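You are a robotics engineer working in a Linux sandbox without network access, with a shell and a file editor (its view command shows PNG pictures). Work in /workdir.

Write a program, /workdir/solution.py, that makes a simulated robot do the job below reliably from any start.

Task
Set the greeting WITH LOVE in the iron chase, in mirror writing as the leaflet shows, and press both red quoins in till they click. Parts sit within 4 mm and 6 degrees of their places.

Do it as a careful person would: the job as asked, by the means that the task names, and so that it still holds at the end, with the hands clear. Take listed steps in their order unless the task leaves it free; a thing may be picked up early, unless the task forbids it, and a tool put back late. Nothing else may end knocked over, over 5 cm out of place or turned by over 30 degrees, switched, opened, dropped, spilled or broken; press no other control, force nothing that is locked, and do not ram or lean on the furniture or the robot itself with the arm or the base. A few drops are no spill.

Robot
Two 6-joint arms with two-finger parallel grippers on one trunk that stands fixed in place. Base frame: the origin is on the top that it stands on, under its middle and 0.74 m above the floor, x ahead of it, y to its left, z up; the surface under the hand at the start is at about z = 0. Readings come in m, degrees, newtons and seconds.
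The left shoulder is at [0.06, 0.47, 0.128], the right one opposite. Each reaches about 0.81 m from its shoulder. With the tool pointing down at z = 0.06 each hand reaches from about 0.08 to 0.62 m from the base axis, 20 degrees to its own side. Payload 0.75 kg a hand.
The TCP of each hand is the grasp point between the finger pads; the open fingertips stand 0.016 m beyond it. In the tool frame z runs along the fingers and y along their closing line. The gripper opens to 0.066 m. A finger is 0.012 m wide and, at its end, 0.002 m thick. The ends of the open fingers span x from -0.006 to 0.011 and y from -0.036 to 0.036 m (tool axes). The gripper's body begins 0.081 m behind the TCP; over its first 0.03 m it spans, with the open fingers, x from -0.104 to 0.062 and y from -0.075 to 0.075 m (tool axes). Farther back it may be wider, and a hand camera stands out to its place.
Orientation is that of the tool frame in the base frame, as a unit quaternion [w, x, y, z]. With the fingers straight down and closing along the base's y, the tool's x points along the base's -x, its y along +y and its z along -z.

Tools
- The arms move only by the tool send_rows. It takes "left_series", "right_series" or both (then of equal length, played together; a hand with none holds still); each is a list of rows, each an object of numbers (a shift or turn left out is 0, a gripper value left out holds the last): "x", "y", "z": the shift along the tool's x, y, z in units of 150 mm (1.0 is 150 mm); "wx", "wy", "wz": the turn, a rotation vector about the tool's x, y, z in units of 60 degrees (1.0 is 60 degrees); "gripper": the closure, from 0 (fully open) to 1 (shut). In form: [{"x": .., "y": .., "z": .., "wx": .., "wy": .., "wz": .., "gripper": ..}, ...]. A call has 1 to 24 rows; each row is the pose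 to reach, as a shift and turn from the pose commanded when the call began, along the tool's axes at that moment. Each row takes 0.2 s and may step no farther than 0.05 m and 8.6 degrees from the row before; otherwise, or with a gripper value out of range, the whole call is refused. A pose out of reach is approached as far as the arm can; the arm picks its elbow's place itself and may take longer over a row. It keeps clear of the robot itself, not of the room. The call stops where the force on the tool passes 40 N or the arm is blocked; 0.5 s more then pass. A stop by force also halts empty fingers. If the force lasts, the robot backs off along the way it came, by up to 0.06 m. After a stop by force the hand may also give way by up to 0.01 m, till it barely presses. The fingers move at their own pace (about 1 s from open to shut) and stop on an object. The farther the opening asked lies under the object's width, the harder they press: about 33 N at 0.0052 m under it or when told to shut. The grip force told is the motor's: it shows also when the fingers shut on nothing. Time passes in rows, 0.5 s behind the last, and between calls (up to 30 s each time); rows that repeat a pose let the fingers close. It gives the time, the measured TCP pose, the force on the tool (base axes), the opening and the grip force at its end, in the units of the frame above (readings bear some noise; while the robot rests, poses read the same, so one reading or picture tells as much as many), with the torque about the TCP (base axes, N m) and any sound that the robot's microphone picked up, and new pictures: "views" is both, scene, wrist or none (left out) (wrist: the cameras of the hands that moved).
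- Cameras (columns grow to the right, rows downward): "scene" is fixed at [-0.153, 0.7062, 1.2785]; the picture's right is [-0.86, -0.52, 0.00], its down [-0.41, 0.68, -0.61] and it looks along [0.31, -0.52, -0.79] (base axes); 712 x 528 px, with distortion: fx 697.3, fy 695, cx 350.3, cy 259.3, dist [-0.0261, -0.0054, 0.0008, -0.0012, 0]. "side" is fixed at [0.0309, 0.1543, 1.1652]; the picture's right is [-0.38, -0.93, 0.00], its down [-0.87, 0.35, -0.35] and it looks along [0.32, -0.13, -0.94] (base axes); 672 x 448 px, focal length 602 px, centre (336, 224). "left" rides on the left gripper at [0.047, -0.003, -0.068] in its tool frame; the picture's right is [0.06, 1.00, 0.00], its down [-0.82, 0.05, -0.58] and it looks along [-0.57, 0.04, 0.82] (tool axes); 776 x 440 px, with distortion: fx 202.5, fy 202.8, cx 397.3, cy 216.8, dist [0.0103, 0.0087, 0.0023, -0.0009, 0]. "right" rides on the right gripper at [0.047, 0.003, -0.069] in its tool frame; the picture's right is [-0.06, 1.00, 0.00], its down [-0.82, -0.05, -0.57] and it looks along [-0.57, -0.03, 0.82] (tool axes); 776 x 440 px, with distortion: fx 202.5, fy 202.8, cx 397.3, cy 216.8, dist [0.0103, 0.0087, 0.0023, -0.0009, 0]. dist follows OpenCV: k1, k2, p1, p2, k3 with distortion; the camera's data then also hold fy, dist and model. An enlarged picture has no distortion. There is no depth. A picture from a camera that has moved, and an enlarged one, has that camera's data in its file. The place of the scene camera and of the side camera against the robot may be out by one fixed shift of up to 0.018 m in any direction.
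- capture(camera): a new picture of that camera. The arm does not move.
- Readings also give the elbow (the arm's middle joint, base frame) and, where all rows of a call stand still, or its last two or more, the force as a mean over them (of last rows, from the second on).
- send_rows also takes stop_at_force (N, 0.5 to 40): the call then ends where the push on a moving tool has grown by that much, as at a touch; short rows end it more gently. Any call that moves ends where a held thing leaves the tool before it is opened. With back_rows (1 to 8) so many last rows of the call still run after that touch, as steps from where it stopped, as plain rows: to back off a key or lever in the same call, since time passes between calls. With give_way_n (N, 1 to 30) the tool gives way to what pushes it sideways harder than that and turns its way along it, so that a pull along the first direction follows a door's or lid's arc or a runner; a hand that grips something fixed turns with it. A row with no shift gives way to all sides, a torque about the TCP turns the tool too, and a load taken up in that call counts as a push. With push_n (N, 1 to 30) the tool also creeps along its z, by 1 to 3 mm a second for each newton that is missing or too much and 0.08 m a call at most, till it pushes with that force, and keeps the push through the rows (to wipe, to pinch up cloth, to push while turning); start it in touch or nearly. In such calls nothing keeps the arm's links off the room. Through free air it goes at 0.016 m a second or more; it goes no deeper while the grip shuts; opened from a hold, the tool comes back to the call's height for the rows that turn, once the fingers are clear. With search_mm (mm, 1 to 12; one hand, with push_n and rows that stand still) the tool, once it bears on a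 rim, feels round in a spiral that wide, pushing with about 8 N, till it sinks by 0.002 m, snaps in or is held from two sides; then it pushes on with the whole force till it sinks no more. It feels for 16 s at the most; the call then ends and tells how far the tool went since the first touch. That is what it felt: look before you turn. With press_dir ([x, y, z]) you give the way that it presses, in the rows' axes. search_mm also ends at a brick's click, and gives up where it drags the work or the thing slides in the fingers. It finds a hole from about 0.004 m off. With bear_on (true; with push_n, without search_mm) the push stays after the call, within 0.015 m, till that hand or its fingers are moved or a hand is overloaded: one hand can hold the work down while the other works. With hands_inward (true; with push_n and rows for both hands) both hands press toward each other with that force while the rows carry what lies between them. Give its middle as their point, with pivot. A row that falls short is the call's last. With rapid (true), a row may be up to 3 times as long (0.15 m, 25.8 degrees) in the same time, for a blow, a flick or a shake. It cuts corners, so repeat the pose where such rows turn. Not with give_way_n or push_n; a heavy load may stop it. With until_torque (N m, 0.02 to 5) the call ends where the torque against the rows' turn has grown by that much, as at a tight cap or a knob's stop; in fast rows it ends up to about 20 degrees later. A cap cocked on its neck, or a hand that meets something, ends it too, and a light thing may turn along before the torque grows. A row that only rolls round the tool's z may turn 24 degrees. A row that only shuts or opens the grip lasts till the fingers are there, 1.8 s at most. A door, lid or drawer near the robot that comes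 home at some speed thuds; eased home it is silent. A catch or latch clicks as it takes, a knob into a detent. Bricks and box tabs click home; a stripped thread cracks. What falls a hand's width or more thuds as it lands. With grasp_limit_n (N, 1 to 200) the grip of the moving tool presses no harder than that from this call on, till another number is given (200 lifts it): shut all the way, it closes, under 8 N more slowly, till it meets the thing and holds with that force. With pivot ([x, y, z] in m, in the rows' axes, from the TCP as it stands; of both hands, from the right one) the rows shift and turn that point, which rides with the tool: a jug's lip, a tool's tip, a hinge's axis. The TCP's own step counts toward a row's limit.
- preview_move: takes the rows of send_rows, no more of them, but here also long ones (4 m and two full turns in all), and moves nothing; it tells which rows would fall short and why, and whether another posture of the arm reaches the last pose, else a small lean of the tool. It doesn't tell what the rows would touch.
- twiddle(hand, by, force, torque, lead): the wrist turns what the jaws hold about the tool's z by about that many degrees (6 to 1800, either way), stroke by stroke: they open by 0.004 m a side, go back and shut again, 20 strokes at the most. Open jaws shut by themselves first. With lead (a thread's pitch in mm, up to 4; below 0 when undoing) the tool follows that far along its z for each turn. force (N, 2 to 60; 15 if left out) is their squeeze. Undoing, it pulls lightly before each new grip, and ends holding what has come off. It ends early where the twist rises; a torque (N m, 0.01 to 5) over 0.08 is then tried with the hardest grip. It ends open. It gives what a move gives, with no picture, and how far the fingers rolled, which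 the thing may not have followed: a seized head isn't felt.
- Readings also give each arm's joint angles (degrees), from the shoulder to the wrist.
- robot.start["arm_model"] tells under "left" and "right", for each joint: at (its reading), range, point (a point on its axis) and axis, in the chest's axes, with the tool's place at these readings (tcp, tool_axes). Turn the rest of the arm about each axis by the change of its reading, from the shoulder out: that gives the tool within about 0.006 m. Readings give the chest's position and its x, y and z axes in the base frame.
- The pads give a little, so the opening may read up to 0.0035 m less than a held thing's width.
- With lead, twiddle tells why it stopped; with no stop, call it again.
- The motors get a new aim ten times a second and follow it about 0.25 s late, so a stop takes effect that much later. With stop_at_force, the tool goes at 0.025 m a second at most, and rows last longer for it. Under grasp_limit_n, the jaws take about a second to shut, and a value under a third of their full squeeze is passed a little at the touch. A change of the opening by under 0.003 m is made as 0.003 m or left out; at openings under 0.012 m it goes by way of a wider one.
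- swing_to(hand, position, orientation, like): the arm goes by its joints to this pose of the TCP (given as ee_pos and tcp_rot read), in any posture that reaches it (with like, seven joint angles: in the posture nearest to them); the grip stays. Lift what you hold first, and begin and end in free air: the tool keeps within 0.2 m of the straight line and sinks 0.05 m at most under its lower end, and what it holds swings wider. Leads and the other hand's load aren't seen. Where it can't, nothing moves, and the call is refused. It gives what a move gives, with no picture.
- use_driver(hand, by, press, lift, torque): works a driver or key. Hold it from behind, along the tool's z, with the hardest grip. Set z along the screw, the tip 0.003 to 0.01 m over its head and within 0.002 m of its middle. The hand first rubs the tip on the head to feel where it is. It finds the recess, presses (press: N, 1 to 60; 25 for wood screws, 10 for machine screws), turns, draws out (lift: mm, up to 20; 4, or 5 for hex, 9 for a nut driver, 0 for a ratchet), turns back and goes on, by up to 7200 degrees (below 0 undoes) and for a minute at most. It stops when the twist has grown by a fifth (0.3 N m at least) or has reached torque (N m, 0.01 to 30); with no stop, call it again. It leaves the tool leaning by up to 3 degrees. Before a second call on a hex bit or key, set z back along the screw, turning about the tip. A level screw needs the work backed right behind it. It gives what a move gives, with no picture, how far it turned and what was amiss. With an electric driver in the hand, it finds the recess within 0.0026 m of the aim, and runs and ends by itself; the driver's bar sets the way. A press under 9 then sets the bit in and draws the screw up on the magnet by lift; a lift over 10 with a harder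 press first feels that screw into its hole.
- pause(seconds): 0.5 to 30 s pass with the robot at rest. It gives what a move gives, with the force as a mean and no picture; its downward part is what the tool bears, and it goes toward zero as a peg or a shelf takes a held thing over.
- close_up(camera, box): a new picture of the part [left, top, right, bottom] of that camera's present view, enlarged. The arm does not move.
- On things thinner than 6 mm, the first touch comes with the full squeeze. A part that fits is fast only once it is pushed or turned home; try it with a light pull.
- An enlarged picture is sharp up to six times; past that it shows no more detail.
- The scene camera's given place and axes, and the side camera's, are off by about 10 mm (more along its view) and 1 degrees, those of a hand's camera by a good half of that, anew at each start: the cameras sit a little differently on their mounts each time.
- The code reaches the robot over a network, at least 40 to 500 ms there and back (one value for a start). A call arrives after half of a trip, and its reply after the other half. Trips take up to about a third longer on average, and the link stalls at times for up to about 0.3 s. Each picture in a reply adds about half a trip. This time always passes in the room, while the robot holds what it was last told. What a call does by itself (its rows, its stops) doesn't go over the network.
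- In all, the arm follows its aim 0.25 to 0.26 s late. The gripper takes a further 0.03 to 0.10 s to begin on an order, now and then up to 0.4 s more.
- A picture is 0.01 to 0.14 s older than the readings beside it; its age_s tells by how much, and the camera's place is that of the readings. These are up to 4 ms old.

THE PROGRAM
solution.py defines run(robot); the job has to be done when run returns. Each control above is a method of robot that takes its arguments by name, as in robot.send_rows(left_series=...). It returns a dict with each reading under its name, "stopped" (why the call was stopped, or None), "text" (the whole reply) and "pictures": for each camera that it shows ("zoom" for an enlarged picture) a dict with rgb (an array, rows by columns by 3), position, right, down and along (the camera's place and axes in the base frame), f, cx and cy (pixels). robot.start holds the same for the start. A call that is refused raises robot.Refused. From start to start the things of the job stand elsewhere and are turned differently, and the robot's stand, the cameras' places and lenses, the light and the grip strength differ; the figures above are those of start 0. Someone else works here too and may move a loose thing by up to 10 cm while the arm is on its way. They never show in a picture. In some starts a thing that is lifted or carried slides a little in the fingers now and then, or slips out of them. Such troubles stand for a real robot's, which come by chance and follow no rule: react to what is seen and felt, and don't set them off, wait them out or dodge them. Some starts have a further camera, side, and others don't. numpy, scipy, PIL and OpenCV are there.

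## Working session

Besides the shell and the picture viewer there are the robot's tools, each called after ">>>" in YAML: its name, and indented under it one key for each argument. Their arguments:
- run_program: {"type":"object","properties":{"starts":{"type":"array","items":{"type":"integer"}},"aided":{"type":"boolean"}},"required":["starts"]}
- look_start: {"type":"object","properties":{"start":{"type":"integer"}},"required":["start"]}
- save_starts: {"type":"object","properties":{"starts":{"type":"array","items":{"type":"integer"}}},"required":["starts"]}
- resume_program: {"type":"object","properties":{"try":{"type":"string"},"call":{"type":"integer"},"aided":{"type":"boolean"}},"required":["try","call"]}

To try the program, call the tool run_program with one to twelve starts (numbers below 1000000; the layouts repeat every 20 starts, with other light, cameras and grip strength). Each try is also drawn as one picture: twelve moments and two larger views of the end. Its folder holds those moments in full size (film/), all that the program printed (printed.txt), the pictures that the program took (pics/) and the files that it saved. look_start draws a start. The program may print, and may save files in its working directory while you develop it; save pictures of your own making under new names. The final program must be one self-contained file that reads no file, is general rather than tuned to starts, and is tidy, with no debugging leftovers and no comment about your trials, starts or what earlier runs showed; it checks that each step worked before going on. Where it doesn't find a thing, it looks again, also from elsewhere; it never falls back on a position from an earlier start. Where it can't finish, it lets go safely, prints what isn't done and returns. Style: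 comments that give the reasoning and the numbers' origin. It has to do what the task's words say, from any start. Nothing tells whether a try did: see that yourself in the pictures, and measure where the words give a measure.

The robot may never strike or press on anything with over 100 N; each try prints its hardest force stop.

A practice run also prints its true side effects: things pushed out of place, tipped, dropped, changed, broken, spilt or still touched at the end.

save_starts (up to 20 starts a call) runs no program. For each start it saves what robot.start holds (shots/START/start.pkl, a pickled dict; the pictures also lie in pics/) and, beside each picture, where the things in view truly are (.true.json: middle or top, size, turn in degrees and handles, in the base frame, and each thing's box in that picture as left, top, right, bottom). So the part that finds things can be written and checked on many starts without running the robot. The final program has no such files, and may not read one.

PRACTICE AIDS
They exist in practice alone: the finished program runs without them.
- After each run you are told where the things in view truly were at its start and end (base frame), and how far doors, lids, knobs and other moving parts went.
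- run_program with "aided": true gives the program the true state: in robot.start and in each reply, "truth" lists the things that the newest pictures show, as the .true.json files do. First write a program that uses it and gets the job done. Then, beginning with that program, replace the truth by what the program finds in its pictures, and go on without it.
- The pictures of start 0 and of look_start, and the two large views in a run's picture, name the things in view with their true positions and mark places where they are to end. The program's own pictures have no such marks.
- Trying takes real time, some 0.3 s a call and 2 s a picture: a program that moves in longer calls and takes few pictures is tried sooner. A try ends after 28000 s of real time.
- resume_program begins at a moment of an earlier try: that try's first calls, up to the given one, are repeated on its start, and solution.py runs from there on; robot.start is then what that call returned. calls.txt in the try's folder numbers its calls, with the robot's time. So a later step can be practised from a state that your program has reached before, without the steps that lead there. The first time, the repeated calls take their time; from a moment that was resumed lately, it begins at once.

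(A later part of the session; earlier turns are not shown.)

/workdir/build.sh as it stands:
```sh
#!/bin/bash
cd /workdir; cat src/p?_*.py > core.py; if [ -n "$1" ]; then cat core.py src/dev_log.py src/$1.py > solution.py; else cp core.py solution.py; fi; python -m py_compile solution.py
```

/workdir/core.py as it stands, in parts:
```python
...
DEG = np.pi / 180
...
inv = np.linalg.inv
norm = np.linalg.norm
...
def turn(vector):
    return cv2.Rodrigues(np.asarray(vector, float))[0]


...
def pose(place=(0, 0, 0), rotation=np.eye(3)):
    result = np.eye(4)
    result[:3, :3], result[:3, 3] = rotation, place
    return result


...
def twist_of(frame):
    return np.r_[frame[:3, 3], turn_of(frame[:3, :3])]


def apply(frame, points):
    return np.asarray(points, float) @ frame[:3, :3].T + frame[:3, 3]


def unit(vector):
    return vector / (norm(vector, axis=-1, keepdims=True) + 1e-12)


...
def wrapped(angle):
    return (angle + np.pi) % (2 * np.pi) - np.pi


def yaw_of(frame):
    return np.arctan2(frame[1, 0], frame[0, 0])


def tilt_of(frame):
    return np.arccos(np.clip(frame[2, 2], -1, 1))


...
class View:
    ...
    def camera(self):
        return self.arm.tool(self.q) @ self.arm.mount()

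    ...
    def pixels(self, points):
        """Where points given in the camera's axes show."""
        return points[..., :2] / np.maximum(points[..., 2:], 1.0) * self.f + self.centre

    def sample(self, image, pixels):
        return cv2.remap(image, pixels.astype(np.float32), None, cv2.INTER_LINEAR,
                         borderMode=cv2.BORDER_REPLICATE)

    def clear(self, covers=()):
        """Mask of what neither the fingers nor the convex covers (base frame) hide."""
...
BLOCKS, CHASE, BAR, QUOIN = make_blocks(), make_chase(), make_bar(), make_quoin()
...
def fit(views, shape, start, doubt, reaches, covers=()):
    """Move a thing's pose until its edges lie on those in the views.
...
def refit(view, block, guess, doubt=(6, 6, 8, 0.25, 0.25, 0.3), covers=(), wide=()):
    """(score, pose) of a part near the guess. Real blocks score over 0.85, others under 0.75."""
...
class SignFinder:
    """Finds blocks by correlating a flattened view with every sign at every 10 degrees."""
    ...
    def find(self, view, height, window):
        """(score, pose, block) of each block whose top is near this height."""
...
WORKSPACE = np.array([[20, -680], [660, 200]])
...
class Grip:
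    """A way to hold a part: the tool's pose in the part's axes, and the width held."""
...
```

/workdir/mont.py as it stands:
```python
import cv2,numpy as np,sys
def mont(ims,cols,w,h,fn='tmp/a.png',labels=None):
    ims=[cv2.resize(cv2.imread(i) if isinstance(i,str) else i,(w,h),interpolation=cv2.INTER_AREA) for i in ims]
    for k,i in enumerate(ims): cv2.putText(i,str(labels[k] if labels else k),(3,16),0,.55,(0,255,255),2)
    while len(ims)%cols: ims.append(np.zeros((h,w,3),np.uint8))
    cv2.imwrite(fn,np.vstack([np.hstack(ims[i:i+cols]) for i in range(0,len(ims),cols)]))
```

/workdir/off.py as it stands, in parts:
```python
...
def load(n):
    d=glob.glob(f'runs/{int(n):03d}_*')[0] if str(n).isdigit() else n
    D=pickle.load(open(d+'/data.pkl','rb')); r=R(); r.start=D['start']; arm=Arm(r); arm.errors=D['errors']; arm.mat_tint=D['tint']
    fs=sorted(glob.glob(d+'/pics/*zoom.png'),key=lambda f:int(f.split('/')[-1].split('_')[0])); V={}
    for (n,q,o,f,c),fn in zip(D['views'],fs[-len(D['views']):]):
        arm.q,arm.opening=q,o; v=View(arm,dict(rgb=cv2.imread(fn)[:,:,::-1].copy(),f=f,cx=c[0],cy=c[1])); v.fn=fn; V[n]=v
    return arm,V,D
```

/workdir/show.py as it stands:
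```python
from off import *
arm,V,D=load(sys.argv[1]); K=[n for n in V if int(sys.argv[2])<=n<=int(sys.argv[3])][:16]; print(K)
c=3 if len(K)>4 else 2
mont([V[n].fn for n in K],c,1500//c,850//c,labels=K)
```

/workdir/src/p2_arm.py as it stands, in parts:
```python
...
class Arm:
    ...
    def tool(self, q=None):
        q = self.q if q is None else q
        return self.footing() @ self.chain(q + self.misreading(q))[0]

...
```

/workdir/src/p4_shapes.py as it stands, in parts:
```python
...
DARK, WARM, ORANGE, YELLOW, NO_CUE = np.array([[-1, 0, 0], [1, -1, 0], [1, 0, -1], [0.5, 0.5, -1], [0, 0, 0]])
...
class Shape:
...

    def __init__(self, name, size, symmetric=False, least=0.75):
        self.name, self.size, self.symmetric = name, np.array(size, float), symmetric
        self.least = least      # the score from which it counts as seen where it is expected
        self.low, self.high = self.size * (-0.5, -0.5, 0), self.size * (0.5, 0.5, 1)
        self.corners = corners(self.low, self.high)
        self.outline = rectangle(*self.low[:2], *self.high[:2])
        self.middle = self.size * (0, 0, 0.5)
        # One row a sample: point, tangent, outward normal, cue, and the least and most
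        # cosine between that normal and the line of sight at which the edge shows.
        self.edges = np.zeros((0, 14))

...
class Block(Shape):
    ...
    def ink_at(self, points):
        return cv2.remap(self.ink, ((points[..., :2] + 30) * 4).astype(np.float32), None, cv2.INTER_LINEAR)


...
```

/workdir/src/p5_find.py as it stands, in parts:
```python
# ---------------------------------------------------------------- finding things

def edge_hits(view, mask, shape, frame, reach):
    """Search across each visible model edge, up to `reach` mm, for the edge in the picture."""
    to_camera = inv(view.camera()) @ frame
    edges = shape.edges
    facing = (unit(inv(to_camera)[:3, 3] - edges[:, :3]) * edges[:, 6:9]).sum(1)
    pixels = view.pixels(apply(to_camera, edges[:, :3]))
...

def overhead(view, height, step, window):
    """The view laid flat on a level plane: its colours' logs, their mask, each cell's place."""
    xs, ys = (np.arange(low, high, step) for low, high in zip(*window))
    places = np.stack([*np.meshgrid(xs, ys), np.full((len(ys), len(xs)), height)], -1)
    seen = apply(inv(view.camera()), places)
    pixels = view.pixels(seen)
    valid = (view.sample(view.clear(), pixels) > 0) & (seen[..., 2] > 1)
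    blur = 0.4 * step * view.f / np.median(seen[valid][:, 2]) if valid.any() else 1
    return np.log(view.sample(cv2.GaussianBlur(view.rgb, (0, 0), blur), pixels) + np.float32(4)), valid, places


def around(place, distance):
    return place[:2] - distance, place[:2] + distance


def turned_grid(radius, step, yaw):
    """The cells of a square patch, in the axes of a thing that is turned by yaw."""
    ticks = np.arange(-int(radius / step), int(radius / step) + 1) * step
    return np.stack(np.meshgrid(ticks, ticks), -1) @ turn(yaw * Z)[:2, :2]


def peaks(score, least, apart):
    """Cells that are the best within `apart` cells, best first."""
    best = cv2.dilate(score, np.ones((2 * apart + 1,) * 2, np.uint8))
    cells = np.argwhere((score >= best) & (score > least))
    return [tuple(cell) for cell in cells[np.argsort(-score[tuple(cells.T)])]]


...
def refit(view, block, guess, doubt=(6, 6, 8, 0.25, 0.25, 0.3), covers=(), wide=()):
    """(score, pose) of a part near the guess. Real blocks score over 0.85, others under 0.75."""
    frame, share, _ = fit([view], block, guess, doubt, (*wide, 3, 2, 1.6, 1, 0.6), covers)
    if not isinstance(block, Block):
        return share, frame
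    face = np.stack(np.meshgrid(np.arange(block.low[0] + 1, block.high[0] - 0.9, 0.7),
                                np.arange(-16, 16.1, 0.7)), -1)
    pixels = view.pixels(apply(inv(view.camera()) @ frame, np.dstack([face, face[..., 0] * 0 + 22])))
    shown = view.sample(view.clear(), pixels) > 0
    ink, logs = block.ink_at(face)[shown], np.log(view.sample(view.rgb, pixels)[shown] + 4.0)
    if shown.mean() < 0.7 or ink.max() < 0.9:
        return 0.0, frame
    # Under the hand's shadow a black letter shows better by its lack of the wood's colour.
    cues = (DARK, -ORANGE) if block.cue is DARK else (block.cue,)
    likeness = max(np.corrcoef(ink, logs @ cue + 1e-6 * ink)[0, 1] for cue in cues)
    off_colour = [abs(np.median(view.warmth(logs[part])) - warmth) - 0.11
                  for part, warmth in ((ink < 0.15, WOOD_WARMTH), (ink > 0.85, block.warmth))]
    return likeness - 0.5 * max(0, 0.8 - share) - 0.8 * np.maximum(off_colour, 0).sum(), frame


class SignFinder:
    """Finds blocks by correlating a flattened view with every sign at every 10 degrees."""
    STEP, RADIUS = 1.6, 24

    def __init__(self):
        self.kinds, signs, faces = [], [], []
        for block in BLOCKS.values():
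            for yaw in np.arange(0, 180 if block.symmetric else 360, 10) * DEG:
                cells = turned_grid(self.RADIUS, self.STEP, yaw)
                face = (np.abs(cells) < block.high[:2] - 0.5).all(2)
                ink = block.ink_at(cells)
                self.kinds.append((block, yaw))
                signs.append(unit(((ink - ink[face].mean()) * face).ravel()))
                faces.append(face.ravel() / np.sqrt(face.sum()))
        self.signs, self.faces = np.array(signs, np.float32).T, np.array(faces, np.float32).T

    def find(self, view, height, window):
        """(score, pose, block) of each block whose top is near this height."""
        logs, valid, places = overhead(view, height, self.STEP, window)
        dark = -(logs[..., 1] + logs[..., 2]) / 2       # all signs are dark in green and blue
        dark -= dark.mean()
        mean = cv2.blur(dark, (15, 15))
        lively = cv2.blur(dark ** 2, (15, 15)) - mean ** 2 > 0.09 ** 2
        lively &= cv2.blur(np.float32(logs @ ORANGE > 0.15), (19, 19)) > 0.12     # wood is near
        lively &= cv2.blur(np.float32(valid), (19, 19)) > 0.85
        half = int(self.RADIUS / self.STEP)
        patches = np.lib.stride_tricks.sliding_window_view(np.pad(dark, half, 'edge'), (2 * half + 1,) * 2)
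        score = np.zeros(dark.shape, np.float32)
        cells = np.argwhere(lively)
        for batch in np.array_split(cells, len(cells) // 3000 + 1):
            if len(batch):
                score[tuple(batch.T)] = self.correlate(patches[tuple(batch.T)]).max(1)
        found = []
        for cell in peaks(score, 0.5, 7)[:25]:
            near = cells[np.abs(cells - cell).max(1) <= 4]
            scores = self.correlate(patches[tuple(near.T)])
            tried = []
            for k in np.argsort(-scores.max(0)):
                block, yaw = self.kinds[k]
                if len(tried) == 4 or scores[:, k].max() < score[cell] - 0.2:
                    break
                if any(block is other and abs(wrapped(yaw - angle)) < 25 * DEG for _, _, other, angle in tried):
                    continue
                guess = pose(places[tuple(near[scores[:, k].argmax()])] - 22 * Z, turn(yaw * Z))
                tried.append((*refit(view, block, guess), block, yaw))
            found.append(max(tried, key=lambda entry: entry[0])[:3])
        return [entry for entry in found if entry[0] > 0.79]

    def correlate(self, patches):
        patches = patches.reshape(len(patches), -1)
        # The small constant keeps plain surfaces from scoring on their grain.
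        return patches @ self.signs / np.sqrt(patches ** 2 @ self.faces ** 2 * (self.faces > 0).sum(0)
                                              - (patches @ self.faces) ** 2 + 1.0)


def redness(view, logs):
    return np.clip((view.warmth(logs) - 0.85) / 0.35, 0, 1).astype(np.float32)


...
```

```bash
cd /workdir && echo S4; grep -v "preview\|truth\|tour" runs/019_start4/log.txt | cut -c1-260 | sed -n 1,50p; echo S7; grep -v "tour" runs/019_start7/log.txt | cut -c1-330 | tail -32 | head -16
```

```text
S4
[69] explored [('H', 0.98), ('L', 0.96), ('W', 0.98), ('V', 0.97), ('O', 0.98), ('K', 0.97), ('heart', 0.97), ('T', 0.97), ('E', 0.99), ('N', 0.97), ('bar', 0.92), ('F', 0.97), ('I', 0.97), ('hexagon', 0.97), ('quoin', 0.94), ('quoin', 0.95)]
[74] inspect bar [ 485.  -215.    20.5] False 0.92 0
[74] bar fit 0.92 0.88
[78] take bar (0, 0, 0) 38.0 0.87 [ 0.15 -0.29 -0.41  0.09 -0.02 -0.2 ]
[84] gripped 22.9 24.0 [-0.19 -0.89 -0.41 -0.13  0.04  0.03]
[88]    TEXT send_rows stopped in row 7 (right hand): the held thing left the tool; the commanded pose is now the measured one [0.3507, -0.2124, 0.1025] [-3.6, -3.2, -0.5] 0.0 ['stopped in row 7 (right hand): the held thing left the tool; the commanded pose is
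[88] TROUBLE the arm stopped: stopped in row 7 (right hand): the held thing left the tool; the commanded pose is now the measured one
[98] inspect bar [ 355.8  -212.97   14.34] False 0.92 14
[98] bar fit 0.76 0.97
[103] take bar (2, 0, 0) 38.0 0.85 [ 0.05  0.95  0.93  0.02  0.01 -0.06]
[109] gripped 22.9 24.0 [ 1.29 -0.91  0.5  -0.19 -0.16 -0.  ]
[115] held 0.74 [ 0.   -0.08 -0.87 -0.05  0.05 -0.24]
[115] chase [ 0.58  0.52  0.84  0.12 -0.07  0.69]
[121] in [-0.09  0.11  0.42  0.19 -0.05 -0.06] [0.0, -1.4, -2.3]
[128] bar fit 0.92 0.8
[128] bar [ 0.45 -0.28  2.27 -0.37 -0.05 -0.01]
[132] inspect W [ 243.75 -234.13   20.88] True 0.98 1
[137] take W (0, 0, 0) 48.0 0.96 [ 0.64 -0.4  -0.15 -1.01 -0.71  0.06]
[143] gripped 32.9 34.0 [-1.69 -0.66  1.56 -0.07  0.23  0.08]
[150] held 0.89 [ 0.68  0.09 -0.05 -0.12 -0.07 -0.13]
[150] chase [-0.19 -0.25  0.35 -0.27 -0.15  0.16]
[156] in [-3.94 -0.17  1.11  0.1  -0.16  0.4 ] [2.1, -0.2, 0.8]
[157] slid [-0.03  0.17  1.41  0.05 -0.02 -0.23] [-1.4, 2.7, -1.4]
[161] seated W 0.97 [ 0.64 -0.38 -2.1  -0.64 -3.28 -0.2 ]
[165] inspect I [ 436.56 -353.11   19.28] True 0.99 1
[169] take I (0, 0, 0) 48.0 0.95 [ 0.37  0.32  0.7   0.28 -0.88  0.14]
[174] gripped 32.9 34.0 [ 0.36 -0.16  0.16 -0.1  -0.09 -0.2 ]
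[179] held 0.93 [-0.19 -0.1  -0.61  0.25 -0.7  -0.22]
[179] chase [ 0.33 -0.69 -1.16 -0.12 -0.43  0.08]
[183] in [-4.66 -0.88  0.17 -0.2  -0.14  0.27] [5.6, 2.7, 2.9]
[184] slid [-0.45 -0.6   1.26 -0.13  0.09 -0.15] [3.7, 7.7, -1.0]
[188] seated I 0.98 [-1.14 -0.6   0.32  0.14 -1.53 -0.23]
[192] inspect T [499.66  64.57  17.48] True 0.96 0
[196] take T (0, -30, 0) 48.0 0.88 [ 0.74 -0.09  1.62 -0.58 -1.   -0.45]
[202] gripped 32.7 34.0 [ 0.14 -0.19 -3.18 -0.12 -0.08 -0.11]
[202] TROUBLE a pose is out of reach
[226] inspect T [ 411.12 -431.93   21.59] True 0.99 1
[230] take T (0, 0, 0) 48.0 0.97 [ 0.73  0.53  0.07  0.09 -0.71 -0.04]
[236] gripped 32.9 34.0 [ 0.03  0.21  0.51  0.06 -0.05 -0.03]
[241] held 0.93 [-2.53  0.13 -2.86  0.34  3.53  0.15]
[241] chase [ 0.05  0.09  0.39 -0.21 -0.07  0.18]
[247] in [-4.55  0.48  4.86  0.25  0.24 -0.  ] [-2.3, -2.4, 5.8]
[251] held 0.94 [-0.25 -0.55 -0.62  0.93  1.62 -0.25]
[251] chase [ 0.1  -0.16 -0.14 -0.11 -0.07 -0.05]
[257] in [-4.38 -0.85  4.53  0.37  0.34  0.03] [-2.0, -2.8, 2.8]
[261] held 0.93 [ 0.21 -0.06 -0.3   0.03 -0.15  0.17]
[261] chase [-0.58 -0.22 -0.07 -0.08 -0.01  0.08]
[265] in [-4.6  -0.07  4.61  0.41  0.1   0.08] [-1.9, -1.9, 4.4]
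[266] TROUBLE it does not go in
[276]    TEXT send_rows stopped in row 9 (right hand): the held thing left the tool; the commanded pose is now the measured one [0.4109, -0.3554, 0.2837] [-1.4, -0.1, -1.9] 0.0 ['heard: thud, thud, thud', 'stopped in row 9 (right hand): the held thing left the
S7
[362] gripped 33.0 34.0 [ 0.77  1.03 -0.13  0.04 -0.09  0.17]
[369] held 0.9 [-0.1   0.12 -0.05  0.39  0.45  0.57]
[369] chase [ 1.44  0.04  0.12 -0.09  0.14  0.11]
[369]    truth in chase [-24. -30.  58.] yaw 0.0 tilt 10 mine [-24.71 -30.01  58.2 ] 1 9 chase [0.35, -0.217, 0.017] -90.0
[374] in [-5.01  0.91  0.91 -0.15  0.07 -0.1 ] [0.9, 3.3, 3.7]
[375] slid [-0.05  0.34  1.15 -0.15  0.06  0.27] [-1.2, 3.3, -2.8]
[379] seated V 0.96 [-0.88  0.56  0.74  0.11  0.35 -0.04]
[379]    truth in chase [-19. -29.  19.] yaw 0.0 tilt 0 mine [-19.95 -28.98  19.24] 0 0 chase [0.35, -0.217, 0.017] -90.0
[384] inspect E [497.94  51.9   19.17] True 0.91 1
[389] take E (0, 30, 0) 48.0 0.96 [ 0.17  0.48 -0.15  0.3  -0.37 -0.02]
[389]    truth in chase [-261.  147.   12.] yaw -72.0 tilt 0 mine [-262.01  146.78   12.69] -72 0 chase [0.35, -0.217, 0.017] -90.0
[395] gripped 32.8 34.0 [ 1.04  0.55 -1.57  0.2  -0.15  0.18]
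[395] TROUBLE a pose is out of reach
[396] TROUBLE a pose is out of reach
[397] TROUBLE a pose is out of reach
[398] TROUBLE a pose is out of reach
```

```bash
cd /workdir && echo S0; grep -n "TROUBLE\|explored\|inspect E\|take E\|take V" runs/019_start0/log.txt | cut -c1-300 | head -40; echo S16;  grep "TROUBLE\|TEXT\|press\|tour\|explored" runs/019_start16/log.txt | cut -c1-260; tail -14 runs/019_start16/log.txt
```

```text
S0
11:[69] explored [('V', 0.91), ('H', 0.98), ('O', 0.98), ('L', 0.99), ('bar', 0.82), ('W', 0.99), ('K', 0.98), ('I', 0.97), ('heart', 0.99), ('T', 0.97), ('N', 0.97), ('quoin', 0.94), ('quoin', 0.95), ('F', 0.98), ('hexagon', 0.97)]
16:[83] TROUBLE the fingers did not get round it
126:[413] take V (0, 15, 10) 48.0 0.97 [ 1.5  -2.81  1.13 -6.17 -4.17  0.52]
129:[417] TROUBLE the arm stopped: out of reach
135:[435] take V (0, 30, 10) 48.0 0.94 [  2.96  -4.48   1.39 -10.17  -8.31  -0.17]
144:[456] TROUBLE it does not lie in its place
155:[500] take V (0, 0, 0) 48.0 0.96 [-0.49  0.18  0.07  0.8   0.41 -0.01]
165:[604] TROUBLE it is not found
166:[691] TROUBLE it is not found
177:[810] TROUBLE it is not found
178:[896] TROUBLE it is not found
179:[983] TROUBLE it is not found
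190:[1102] TROUBLE it is not found
191:[1189] TROUBLE it is not found
192:[1276] TROUBLE it is not found
203:[1395] TROUBLE it is not found
204:[1482] TROUBLE it is not found
205:[1569] TROUBLE it is not found
273:[1804] TROUBLE it is not found
S16
[33] tour 0.9 0.36
[37] tour 0.95 0.46
[41] tour 0.86 0.48
[45] tour 0.79 0.55
[49] tour 0.97 0.54
[53] tour 0.89 0.64
[57] tour 0.92 0.71
[61] tour 0.92 0.71
[65] tour 0.92 0.75
[71] tour 0.9 0.74
[71] explored [('I', 0.99), ('O', 0.99), ('E', 0.98), ('K', 0.98), ('W', 0.98), ('T', 0.98), ('N', 0.98), ('heart', 0.98), ('hexagon', 0.96), ('bar', 0.92), ('F', 0.98), ('L', 0.99), ('V', 0.98), ('quoin', 0.96), ('quoin', 0.96)]
[178] TROUBLE a pose is out of reach
[400] TROUBLE it is no longer as it was seen
[637] press 2 [-76.09  29.42  26.64] [2.3, 2.6, 3.2]
[638] press 8 [-75.66  29.03  26.66] [0.1, -0.8, 5.4]
[639] press 14 [-75.75  28.65  26.85] [-5.2, -3.5, 9.7]
[640]    TEXT send_rows None [0.378, -0.1454, 0.0526] [-2.7, -2.6, 15.5] 0.0 ['heard: snap']
[640] press 20 [-75.98  29.26  25.86] [-2.7, -2.6, 15.5]
[681] press 2 [-75.56 -29.38  27.37] [-0.2, 0.0, -0.7]
[682] press 8 [-75.8  -29.26  27.26] [-1.5, -1.0, 5.4]
[683]    TEXT send_rows None [0.3189, -0.1447, 0.0525] [0.2, 1.3, 9.4] 0.0 ['heard: snap']
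[683] press 14 [-75.82 -29.76  26.08] [0.2, 1.3, 9.4]
[690] seated bar 0.7 [ 0.72  0.86  0.67 -0.14  0.08  0.25]
[690] seated W 0.98 [-0.5   0.39  0.82 -1.74 -0.04  0.01]
[690] seated I 0.99 [-0.53  0.2   1.17 -1.5  -1.15  0.22]
[690] seated T 0.98 [-0.5   0.17  1.   -1.46  0.16  0.39]
[690] seated H 0.98 [-0.39  0.05  0.89 -1.67  1.34  0.35]
[690] seated hexagon 0.95 [-0.06 -0.36  2.1  -1.17  0.85  0.16]
[690] seated heart 0.0 [ 0.48  0.49  0.15 -0.93  2.59  0.09]
[690] seated L 0.98 [-0.21  0.52  1.31  0.87 -0.28  0.22]
[690] seated O 0.98 [-0.17  0.56  1.28  0.1  -0.15  0.23]
[690] seated V 0.98 [-0.04  0.48  1.66  0.72  0.6   0.18]
[690] seated E 0.98 [-0.04  0.51  1.54 -0.59 -0.37  0.19]
[690] seated quoin 1.0 [-1.84 -0.41  0.9   0.03  0.43 -0.54]
[690] seated quoin 1.0 [-1.26  0.26  1.55 -0.3   0.63  0.65]
[695] seated heart 0.99 [-0.02  0.1   0.33 -0.56  2.09 -0.42]
```

```bash
cd /workdir && grep -v "preview\|tour" runs/019_start4/log.txt | awk -F'[][]' '$2>=226 && $2<=280' | cut -c1-230; grep -v "tour" runs/019_start0/log.txt | awk -F'[][]' '($2>=74 && $2<=100) || ($2>=405 && $2<=460)' | cut -c1-230; python show.py runs/019_start4 230 262
```

```text
[226] inspect T [ 411.12 -431.93   21.59] True 0.99 1
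[230] take T (0, 0, 0) 48.0 0.97 [ 0.73  0.53  0.07  0.09 -0.71 -0.04]
[230]    truth in chase [216.  57.  12.] yaw 89.0 tilt 0 mine [215.31  57.61  12.34] 89 0 chase [0.35, -0.217, 0.017] -90.0
[236] gripped 32.9 34.0 [ 0.03  0.21  0.51  0.06 -0.05 -0.03]
[241] held 0.93 [-2.53  0.13 -2.86  0.34  3.53  0.15]
[241] chase [ 0.05  0.09  0.39 -0.21 -0.07  0.18]
[241]    truth in chase [16. 30. 49.] yaw 0.0 tilt 10 mine [13.72 29.68 53.28] 0 11 chase [0.35, -0.217, 0.017] -90.0
[247] in [-4.55  0.48  4.86  0.25  0.24 -0.  ] [-2.3, -2.4, 5.8]
[251] held 0.94 [-0.25 -0.55 -0.62  0.93  1.62 -0.25]
[251] chase [ 0.1  -0.16 -0.14 -0.11 -0.07 -0.05]
[251]    truth in chase [15. 30. 53.] yaw 0.0 tilt 11 mine [12.12 30.26 56.78] 0 11 chase [0.35, -0.217, 0.017] -90.0
[257] in [-4.38 -0.85  4.53  0.37  0.34  0.03] [-2.0, -2.8, 2.8]
[261] held 0.93 [ 0.21 -0.06 -0.3   0.03 -0.15  0.17]
[261] chase [-0.58 -0.22 -0.07 -0.08 -0.01  0.08]
[261]    truth in chase [15. 30. 53.] yaw 0.0 tilt 10 mine [12.93 30.27 56.73] 0 10 chase [0.35, -0.217, 0.017] -90.0
[265] in [-4.6  -0.07  4.61  0.41  0.1   0.08] [-1.9, -1.9, 4.4]
[266] TROUBLE it does not go in
[276]    TEXT send_rows stopped in row 9 (right hand): the held thing left the tool; the commanded pose is now the measured one [0.4109, -0.3554, 0.2837] [-1.4, -0.1, -1.9] 0.0 ['heard: thud, thud, thud', 'stopped in row 9 (right 
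[276] TROUBLE the arm stopped: stopped in row 9 (right hand): the held thing left the tool; the commanded pose is now the measured one
[277]    TEXT send_rows None [0.4109, -0.3554, 0.2838] [-2.1, 0.1, -0.8] 0.0 ['heard: thud']
[74] inspect bar [ 485.  -233.    20.5] False 0.82 0
[74] bar fit 0.93 0.85
[78] take bar (0, 0, 0) 38.0 0.88 [ 0.18 -0.43 -0.21  0.01 -0.02 -0.12]
[78]    truth in chase [156.24  45.01  14.  ] yaw -86.0 tilt 0 mine [156.48  45.88  14.58] 94 0 chase [0.326, -0.251, 0.017] -4.0
[83] TROUBLE the fingers did not get round it
[92] inspect bar [ 487.13 -237.71   23.58] False 0.93 0
[92] bar fit 0.95 0.78
[97] take bar (2, 0, 0) 38.0 0.92 [ 0.04  0.45 -0.71  0.02 -0.   -0.08]
[97]    truth in chase [156.24  45.01  14.  ] yaw -86.0 tilt 0 mine [155.74  46.18  14.54] 94 0 chase [0.326, -0.251, 0.017] -4.0
[407] inspect V [ 181.52 -435.22   17.38] True 0.99 8
[408]    preview (row 18: the arm would meet the robot's body; short by 0.016 m and 0.0 degrees; another po
[409]    preview (row 19: the arm would meet the robot's body; short by 0.011 m and 0.0 degrees; another po
[413] take V (0, 15, 10) 48.0 0.97 [ 1.5  -2.81  1.13 -6.17 -4.17  0.52]
[413]    truth in chase [-120.4  -184.85   10.  ] yaw 56.0 tilt 20 mine [-120.06 -185.75    6.11] 56 15 chase [0.326, -0.251, 0.017] -4.0
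[417]    TEXT send_rows None [0.1851, -0.4017, 0.0468] [-0.8, 0.7, 4.1] 0.05 ["right hand out of reach, approached as far as the arm can: row 2 (row 2: the arm would meet the robot's body; short by 0.007 m and 0.0 degrees)"]
[417] TROUBLE the arm stopped: out of reach
[427] inspect V [ 186.17 -436.59   17.46] True 0.97 5
[428]    preview (row 18: the arm would meet the robot's body; short by 0.006 m and 0.0 degrees; another po
[429]    preview (row 18: the arm would meet the robot's body; short by 0.017 m and 1.0 degrees; another po
[430]    preview (row 19: the arm would meet the robot's body; short by 0.012 m and 0.0 degrees; another po
[431]    preview (row 19: the arm would meet the robot's body; short by 0.033 m and 1.0 degrees; another po
[435] take V (0, 30, 10) 48.0 0.94 [  2.96  -4.48   1.39 -10.17  -8.31  -0.17]
[435]    truth in chase [-120.4  -184.85   10.  ] yaw 56.0 tilt 20 mine [-120.79 -185.14    8.69] 55 17 chase [0.326, -0.251, 0.017] -4.0
[441] gripped 33.1 34.0 [-0.19 -0.89  0.6  -0.09 -0.04 -0.18]
[446] held 0.98 [-0.21 -0.7   0.42 -0.46  0.58  1.63]
[446] chase [ 0.6  -0.13  0.5   0.14  0.03 -0.08]
[446]    truth in chase [-22.99 -29.68  58.  ] yaw 2.0 tilt 13 mine [-24.21 -29.38  57.52] 2 11 chase [0.326, -0.251, 0.017] -4.0
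[451] in [-5.07  1.1   2.33 -0.13 -0.37  0.02] [-0.1, -1.7, 5.1]
[452] slid [-4.35  0.87  2.56 -0.22  0.65  0.35] [-9.2, -1.9, 3.8]
[456] seated V 0.98 [-4.59  0.57  0.44  1.32  0.17  0.05]
[456] TROUBLE it does not lie in its place
[230, 241, 251, 261]
```

View /workdir/tmp/a.png

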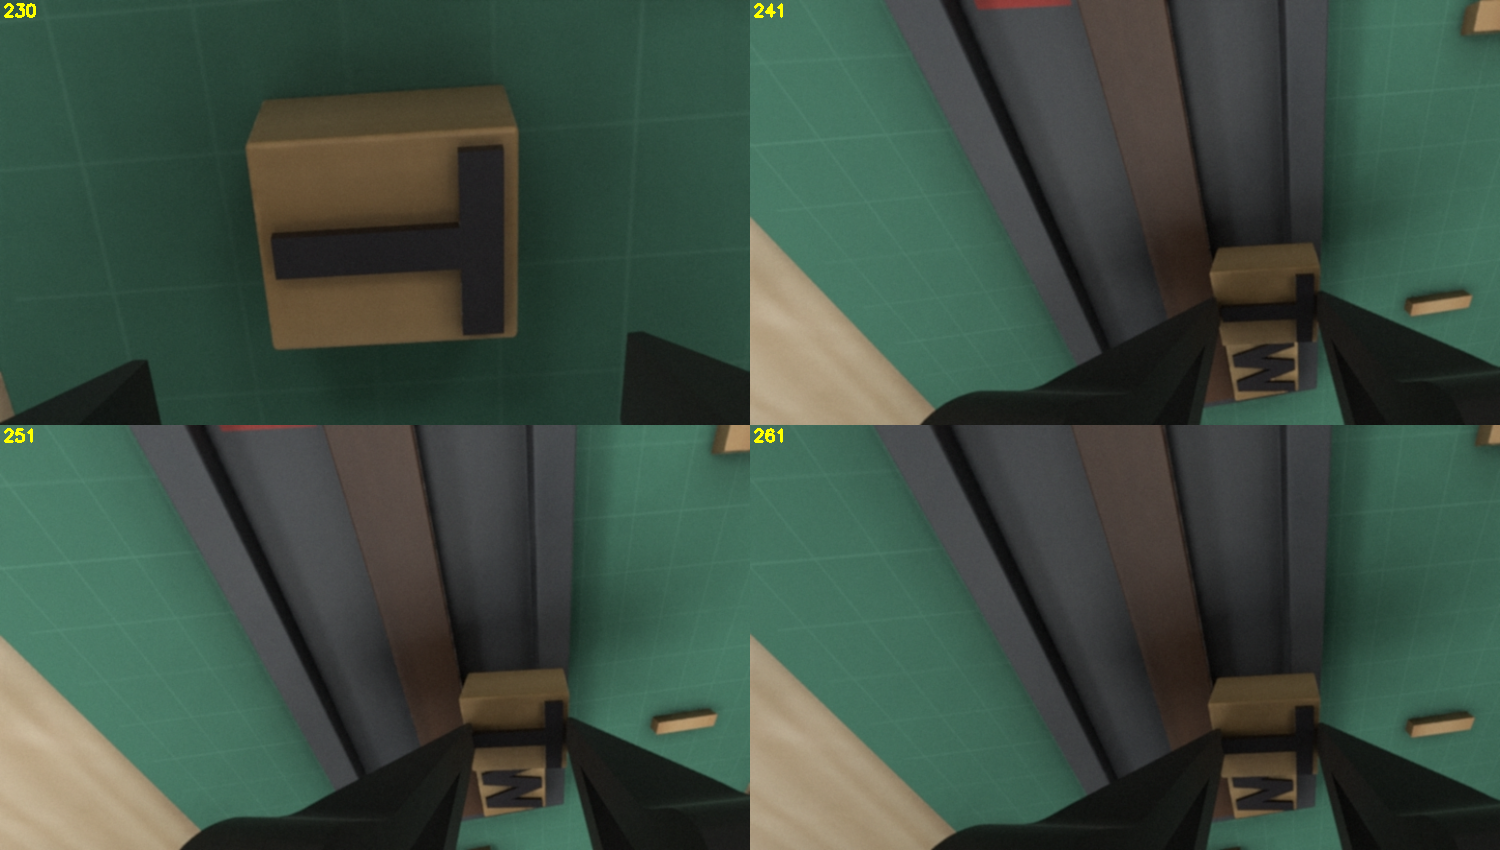

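```bash
cd /workdir && cat > t14.py <<'E'
from off import *
arm,V,D=load('runs/019_start4'); C=D['chase']; v=V[241]; T=BLOCKS['T']
# nominal hold
g=Grip(T,0,0,0); tool=arm.tool(v.q); exp=tool@inv(g.tool)
for dz in (0,-3,-6,-9):
  for doubt in ((3,1.5,2,.05,.06,.05),(4,.6,5,.02,.15,.02)):
    t=time.time(); f,sh,H=fit([v],T,exp@pose(dz*Z),doubt,(3,2,1.6,1,.6)); sc,f=refit(v,T,exp@pose(dz*Z),doubt)
    print(dz,doubt[0],round(sc,3),round(sh,2),twist_of(inv(exp)@f)/U,apply(inv(C)@f,T.middle),np.sqrt(np.diag(inv(H)))/U,round(time.time()-t,2))
arm,V,D=load('runs/019_start0'); C=D['chase']; S=SignFinder(); B=BLOCKS['V']
print('truth in chase -120.4 -184.85 10 yaw 56 tilt 20')
for n in (407,427,413):
    v=V[n]; f0=[f for sc,f,b in S.find(v,29,WORKSPACE) if b is B][0]; top=apply(f0,(0,0,22))
    for tl in [(0,0)]+[(18*np.cos(a),18*np.sin(a)) for a in np.arange(6)*60*DEG]:
        g=pose(top,turn(np.r_[tl,0]*DEG)@turn(yaw_of(f0)*Z))@pose((0,0,-22))
        f,sh,H=fit([v],B,g,(6,6,8,.25,.25,.3),(3,2,1.6,1,.6)); sc,f=refit(v,B,g)
        print(n,np.round(tl),round(sc,3),round(sh,2),apply(inv(C)@f,B.middle),round(tilt_of(f)/DEG),f[:2,2])
ns=[n for n in V if 520<n<604 and norm(V[n].pixels(apply(inv(V[n].camera()),(386,80,25)))-(V[n].width/2,V[n].height/2))<400]; print(ns)
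mont([V[n].fn for n in [407,427]+ns[:4]],3,500,283,labels=[407,427]+ns[:4])
E
python t14.py
```

```text
0 3 0.949 0.79 [-1.95  0.19 -3.09  0.34  3.2  -0.12] [13.7  30.63 52.97] [0.65 0.61 0.81 1.6  0.91 0.95] 0.02
0 4 0.952 0.87 [ 0.37  0.15 -5.85 -0.05  1.37 -0.29] [15.67 31.11 50.27] [0.44 0.32 0.75 0.85 0.81 0.56] 0.02
-3 3 0.955 0.9 [ 0.22  0.2  -5.29  0.09  0.81 -0.29] [15.4  31.04 50.83] [0.41 0.6  0.7  1.59 0.77 0.8 ] 0.02
-3 4 0.951 0.9 [ 0.42  0.17 -6.13 -0.1   1.67 -0.3 ] [15.78 31.19 50.01] [0.45 0.32 0.73 0.84 0.81 0.56] 0.02
-6 3 0.953 0.9 [ 0.44  0.2  -5.92  0.04  1.25 -0.37] [15.71 31.16 50.21] [0.41 0.53 0.67 1.47 0.76 0.74] 0.02
-6 4 0.951 0.85 [ 0.47  0.16 -6.14 -0.1   1.58 -0.3 ] [15.81 31.18 49.99] [0.44 0.32 0.74 0.85 0.81 0.56] 0.02
-9 3 0.948 0.87 [ 0.83  0.38 -7.21  0.16  2.31 -0.31] [16.32 31.52 48.97] [0.45 0.56 0.72 1.53 0.78 0.79] 0.02
-9 4 0.949 0.89 [ 0.52  0.2  -6.36 -0.08  1.84 -0.36] [15.91 31.25 49.78] [0.45 0.32 0.77 0.85 0.81 0.57] 0.02
truth in chase -120.4 -184.85 10 yaw 56 tilt 20
407 [0 0] 0.986 0.87 [-122.06 -185.71    9.35] 7 [-0.12 -0.05]
407 [18.  0.] 0.986 0.89 [-121.6  -185.32    8.39] 10 [-0.16 -0.09]
407 [ 9. 16.] 0.976 0.79 [-124.65 -186.49   10.29] 8 [ 0.13 -0.01]
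407 [-9. 16.] 0.959 0.75 [-124.61 -186.45   10.73] 7 [ 0.12 -0.01]
407 [-18.   0.] 0.966 0.76 [-122.51 -186.76    8.96] 4 [-0.06  0.05]
407 [ -9. -16.] 0.986 0.98 [-120.02 -186.08   11.22] 19 [-0.33  0.02]
407 [  9. -16.] 0.986 0.89 [-120.52 -186.19    9.35] 15 [-0.26  0.02]
427 [0 0] 0.957 0.75 [-122.94 -185.73    8.25] 4 [-0.05 -0.05]
427 [18.  0.] 0.985 0.86 [-122.15 -185.08    8.09] 10 [-0.14 -0.1 ]
427 [ 9. 16.] 0.94 0.72 [-125.3  -185.93    9.42] 10 [ 0.16 -0.06]
427 [-9. 16.] 0.974 0.79 [-125.14 -186.31    8.63] 9 [ 0.16 -0.02]
427 [-18.   0.] 0.98 0.81 [-122.93 -187.32    5.93] 6 [-0.03  0.1 ]
427 [ -9. -16.] 0.985 0.9 [-120.66 -186.43   10.89] 18 [-0.3   0.06]
427 [  9. -16.] 0.984 0.9 [-121.   -185.94    8.69] 14 [-0.25 -0.  ]
413 [0 0] 0.97 0.96 [-119.69 -186.42   11.78] 20 [-0.34  0.01]
413 [18.  0.] 0.971 0.88 [-120.01 -186.18   11.15] 18 [-0.3  -0.02]
413 [ 9. 16.] 0.971 0.81 [-120.36 -186.15   10.56] 15 [-0.26 -0.03]
413 [-9. 16.] 0.971 0.81 [-120.26 -186.38   10.26] 15 [-0.26 -0.  ]
413 [-18.   0.] 0.97 0.95 [-119.72 -186.48   11.73] 20 [-0.34  0.02]
413 [ -9. -16.] 0.97 0.96 [-119.67 -186.4    11.8 ] 20 [-0.34  0.01]
413 [  9. -16.] 0.97 0.95 [-119.65 -186.33   11.89] 20 [-0.35  0.  ]
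[533, 537, 545, 549, 557, 561, 570, 578]
```

View /workdir/tmp/a.png

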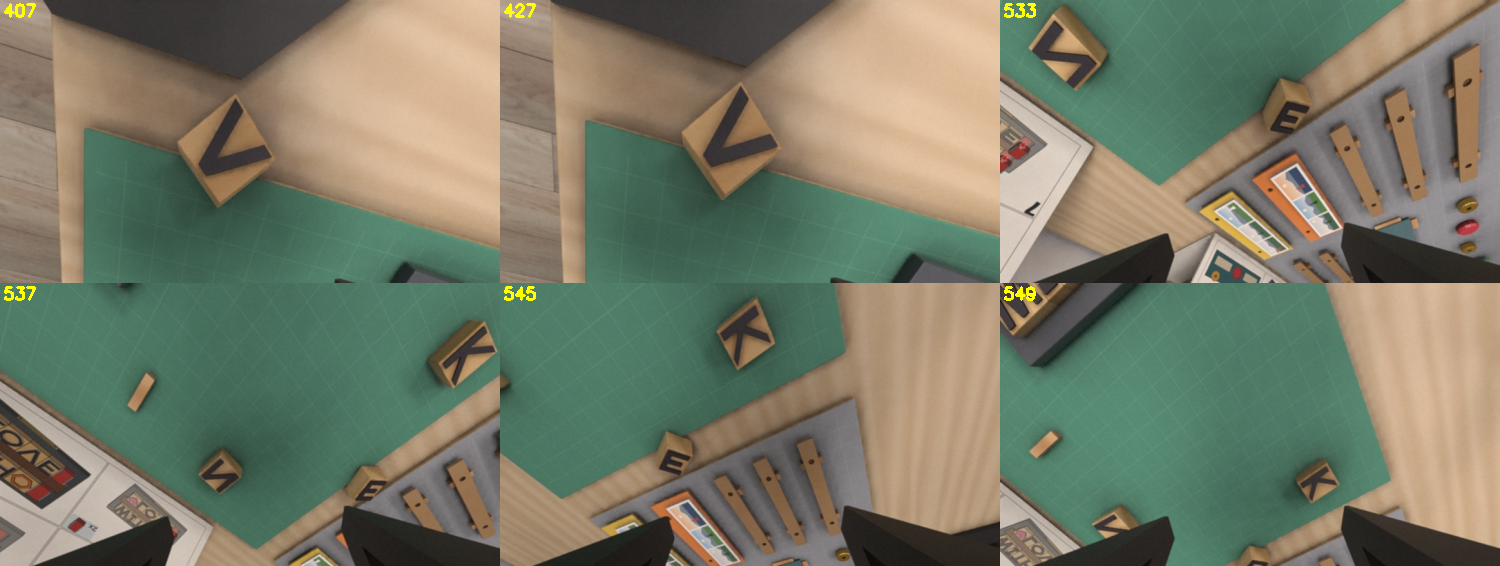

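```bash
cd /workdir && python - <<'E'
def sub(fn,a,b,n=1):
    s=open(fn).read(); assert s.count(a)==n,(fn,a,s.count(a)); open(fn,'w').write(s.replace(a,b))
def cut(fn,a,b,new):
    s=open(fn).read(); i=s.index(a); j=s.index(b,i); open(fn,'w').write(s[:i]+new+s[j:])
f='src/p5_find.py'
sub(f,"""    return likeness - 0.5 * max(0, 0.8 - share) - 0.8 * np.maximum(off_colour, 0).sum(), frame
""","""    # The sign hardly tells a wrong tilt from the right one; the share of edges met does.
    unmet = 0.15 * (1 - share) + 0.35 * max(0, 0.8 - share)
    return likeness - unmet - 0.8 * np.maximum(off_colour, 0).sum(), frame
""")
cut(f,"class SignFinder:","def redness",'''class SignFinder:
    """Finds blocks by correlating a flattened view with every sign at every 10 degrees."""
    STEP, RADIUS, HALF = 1.6, 24, 15        # mm a cell; a patch's radius in mm and in cells
    # The ways a sign may face, about 22 degrees apart, down to that of a block on its side.
    ATTITUDES = [turn(k / count * 360 * DEG * Z) @ turn(tilt * DEG * Y)
                 for tilt, count in ((0, 1), (20, 6), (42, 10), (66, 14), (90, 16)) for k in range(count)]

    def __init__(self):
        self.kinds, signs, faces = [], [], []
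        for block in BLOCKS.values():
            for yaw in np.arange(0, 180 if block.symmetric else 360, 10) * DEG:
                cells = turned_grid(self.RADIUS, self.STEP, yaw)
                face = (np.abs(cells) < block.high[:2] - 0.5).all(2)
                ink = block.ink_at(cells)
                self.kinds.append((block, yaw))
                signs.append(unit(((ink - ink[face].mean()) * face).ravel()))
                faces.append(face.ravel() / np.sqrt(face.sum()))
        self.signs, self.faces = np.array(signs, np.float32).T, np.array(faces, np.float32).T

    def patches(self, logs):
        dark = -(logs[..., 1] + logs[..., 2]) / 2       # all signs are dark in green and blue
        dark -= dark.mean()
        shape = (2 * self.HALF + 1,) * 2
        return dark, np.lib.stride_tricks.sliding_window_view(np.pad(dark, self.HALF, 'edge'), shape)

    def correlate(self, patches, kinds=slice(None)):
        patches, faces = patches.reshape(len(patches), -1), self.faces[:, kinds]
        # The small constant keeps plain surfaces from scoring on their grain.
        return patches @ self.signs[:, kinds] / np.sqrt(patches ** 2 @ faces ** 2 * (faces > 0).sum(0)
                                                        - (patches @ faces) ** 2 + 1.0)

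    def find(self, view, window):
        """(score, pose, block) of each block that stands about level, and the spots left in doubt."""
        logs, valid, places = overhead(view, SIGN_HEIGHT, self.STEP, window)
        dark, patches = self.patches(logs)
        lively = cv2.blur(dark ** 2, (15, 15)) - cv2.blur(dark, (15, 15)) ** 2 > 0.09 ** 2
        lively &= cv2.blur(np.float32(logs @ ORANGE > 0.15), (19, 19)) > 0.12     # wood is near
        lively &= cv2.blur(np.float32(valid), (19, 19)) > 0.85
        score = np.zeros(dark.shape, np.float32)
        cells = np.argwhere(lively)
        for batch in np.array_split(cells, len(cells) // 3000 + 1):
            if len(batch):
                score[tuple(batch.T)] = self.correlate(patches[tuple(batch.T)]).max(1)
        found, doubtful = [], []
        for cell in peaks(score, 0.35, 7)[:30]:
            near = cells[np.abs(cells - cell).max(1) <= 4]
            scores = self.correlate(patches[tuple(near.T)])
            tried = []
            for k in np.argsort(-scores.max(0)):
                block, yaw = self.kinds[k]
                if len(tried) == 4 or scores[:, k].max() < max(0.45, score[cell] - 0.2):
                    break
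                if any(block is other and abs(wrapped(yaw - angle)) < 25 * DEG for _, _, other, angle in tried):
                    continue
                guess = pose(places[tuple(near[scores[:, k].argmax()])] - 22 * Z, turn(yaw * Z))
                tried.append((*refit(view, block, guess), block, yaw))
            best = max(tried, key=lambda entry: entry[0], default=[0])
            if best[0] > FOUND:
                found.append(best[:3])
            else:
                doubtful.append(places[cell])
        return found, doubtful

    def askew(self, view, spot, block):
        """(score, pose) of one block whose sign is near the spot, facing any way that shows it."""
        kinds = [k for k, (other, _) in enumerate(self.kinds) if other is block]
        towards = unit(view.camera()[:3, 3] - spot)
        guesses = []
        for axes in (axes for axes in self.ATTITUDES if axes[:, 2] @ towards > 0.3):
            # The sign's middle is sought within 14 mm of the spot.
            logs, _, places = flattened(view, pose(spot, axes), self.STEP, around(0 * Z, 39))
            inner = (slice(self.HALF, -self.HALF),) * 2
            scores = self.correlate(np.concatenate(self.patches(logs)[1][inner]), kinds)
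            cell, k = np.unravel_index(scores.argmax(), scores.shape)
            top = pose(places[inner].reshape(-1, 3)[cell], axes @ turn(self.kinds[kinds[k]][1] * Z))
            guesses.append((scores.max(), top @ pose(-22 * Z)))
        guesses.sort(key=lambda entry: -entry[0])
        return max((refit(view, block, guess, (9, 9, 9, 0.25, 0.25, 0.3)) for score, guess in guesses[:7]
                    if score > 0.5), key=lambda entry: entry[0], default=(0.0, None))


''')
cut(f,"def overhead(","def around",'''def flattened(view, plane, step, window):
    """The view laid flat on a plane: its colours' logs, their mask, and each cell's place."""
    xs, ys = (np.arange(low, high, step) for low, high in zip(*window))
    places = apply(plane, np.stack([*np.meshgrid(xs, ys), np.zeros((len(ys), len(xs)))], -1))
    seen = apply(inv(view.camera()), places)
    pixels = view.pixels(seen)
    valid = (view.sample(view.clear(), pixels) > 0) & (seen[..., 2] > 1)
    blur = 0.4 * step * view.f / np.median(seen[valid][:, 2]) if valid.any() else 1
    return np.log(view.sample(cv2.GaussianBlur(view.rgb, (0, 0), blur), pixels) + np.float32(4)), valid, places


def overhead(view, height, step, window):
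    return flattened(view, pose(height * Z), step, window)


''')
sub(f,"""# ---------------------------------------------------------------- finding things

""","""# ---------------------------------------------------------------- finding things

SIGN_HEIGHT = 29    # between that of a sign on the mat and one on the bare table
FOUND = 0.78        # a block's score from which it is taken note of


""")
sub('src/p4_shapes.py',"least=0.75","least=0.72")
E
./build.sh; cat > t15.py <<'E'
from off import *
arm,V,D=load('runs/019_start0'); C=D['chase']; S=SignFinder()
for n in (407,427):
    found,dd=S.find(V[n],WORKSPACE); f0=[f for sc,f,b in found if b.name=='V'][0]
    t=time.time(); sc,f=S.askew(V[n],apply(f0,22*Z),BLOCKS['V']); print(n,round(sc,3),apply(inv(C)@f,(0,0,11.5)),round(tilt_of(f)/DEG),round(time.time()-t,2))
for n in [k for k in V if k<30]+[533,537,545,549,557,561]:
    t=time.time(); found,dd=S.find(V[n],WORKSPACE); t1=time.time()
    R=[(round(sc,2),tuple(apply(f,(0,0,11.5)).round().astype(int).tolist()),round(tilt_of(f)/DEG)) for sc,f in (S.askew(V[n],p,BLOCKS['E']) for p in dd) if sc>.6]
    print(n,[(b.name,round(float(sc),2)) for sc,f,b in found],len(dd),R,round(t1-t,1),round(time.time()-t1,1))
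E
python t15.py
```

```text
407 0.985 [-120.   -185.97   11.71] 20 0.25
427 0.984 [-120.33 -185.89   11.55] 20 0.23
5 [('O', 0.97), ('L', 0.96), ('F', 0.95), ('V', 0.88), ('H', 0.96), ('hexagon', 0.95)] 24 [] 1.2 2.4
9 [('W', 0.97), ('O', 0.98), ('L', 0.97), ('I', 0.92), ('heart', 0.97)] 25 [] 1.3 2.4
13 [('W', 0.97), ('T', 0.94), ('K', 0.98), ('N', 0.93), ('I', 0.97), ('heart', 0.98)] 24 [] 1.4 2.3
17 [('T', 0.96), ('N', 0.95)] 28 [] 1.4 2.4
21 [] 30 [] 1.3 3.2
25 [('F', 0.97)] 29 [] 1.3 2.7
29 [('F', 0.97), ('hexagon', 0.96)] 28 [] 1.3 3.2
533 [('N', 0.93)] 29 [] 1.6 3.6
537 [('K', 0.97), ('N', 0.95)] 28 [(np.float64(0.93), (400, 60, 17), 20)] 1.4 2.9
545 [('K', 0.98)] 29 [] 1.6 3.2
549 [('K', 0.97)] 29 [] 1.4 3.3
557 [('O', 0.92), ('W', 0.97), ('L', 0.93), ('I', 0.95), ('H', 0.98), ('V', 0.98), ('T', 0.95), ('hexagon', 0.92)] 22 [] 1.4 2.6
561 [('K', 0.98), ('L', 0.84)] 28 [(np.float64(0.94), (402, 59, 16), 20), (np.float64(0.93), (401, 58, 17), 20)] 1.5 3.3
```

```bash
cd /workdir && cat > t15.py <<'E'
from off import *
arm,V,D=load('runs/019_start0'); C=D['chase']; S=SignFinder()
ims=[]
for n in (13,17,533,545):
    v=V[n]; logs,valid,places=overhead(v,29,1.6,WORKSPACE)
    dark,patches=S.patches(logs)
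    lively = cv2.blur(dark ** 2, (15, 15)) - cv2.blur(dark, (15, 15)) ** 2 > 0.09 ** 2
    lively &= cv2.blur(np.float32(logs @ ORANGE > 0.15), (19, 19)) > 0.12
    lively &= cv2.blur(np.float32(valid), (19, 19)) > 0.85
    cells=np.argwhere(lively); score=np.zeros(dark.shape,np.float32); score[tuple(cells.T)]=S.correlate(patches[tuple(cells.T)]).max(1)
    P=peaks(score,.3,7); im=np.uint8(np.clip(np.exp(logs)-4,0,255))[:,:,::-1].copy()*valid[...,None]
    print(n,len(P),[(i,round(float(score[c]),2),places[c].round()) for i,c in enumerate(P) if norm(places[c][:2]-(402,62))<35])
    for i,c in enumerate(P): cv2.circle(im,c[::-1],4,(0,0,255) if score[c]>.5 else (255,255,0),1)
    ims.append(im[150:])
cv2.imwrite('tmp/a.png',np.hstack(ims))
E
python t15.py
```

```text
13 112 [(24, 0.68, array([433.,  59.,  29.])), (31, 0.67, array([372.,  66.,  29.])), (77, 0.62, array([388.,  50.,  29.])), (81, 0.61, array([404.,  30.,  29.]))]
17 96 [(32, 0.66, array([406.,  50.,  29.])), (38, 0.65, array([388.,  58.,  29.])), (51, 0.63, array([409.,  29.,  29.])), (66, 0.62, array([372.,  50.,  29.]))]
533 90 [(54, 0.63, array([407.,  30.,  29.])), (61, 0.61, array([386.,  50.,  29.]))]
545 68 [(26, 0.65, array([382.,  83.,  29.])), (32, 0.64, array([399.,  62.,  29.])), (56, 0.56, array([399.,  30.,  29.]))]
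```

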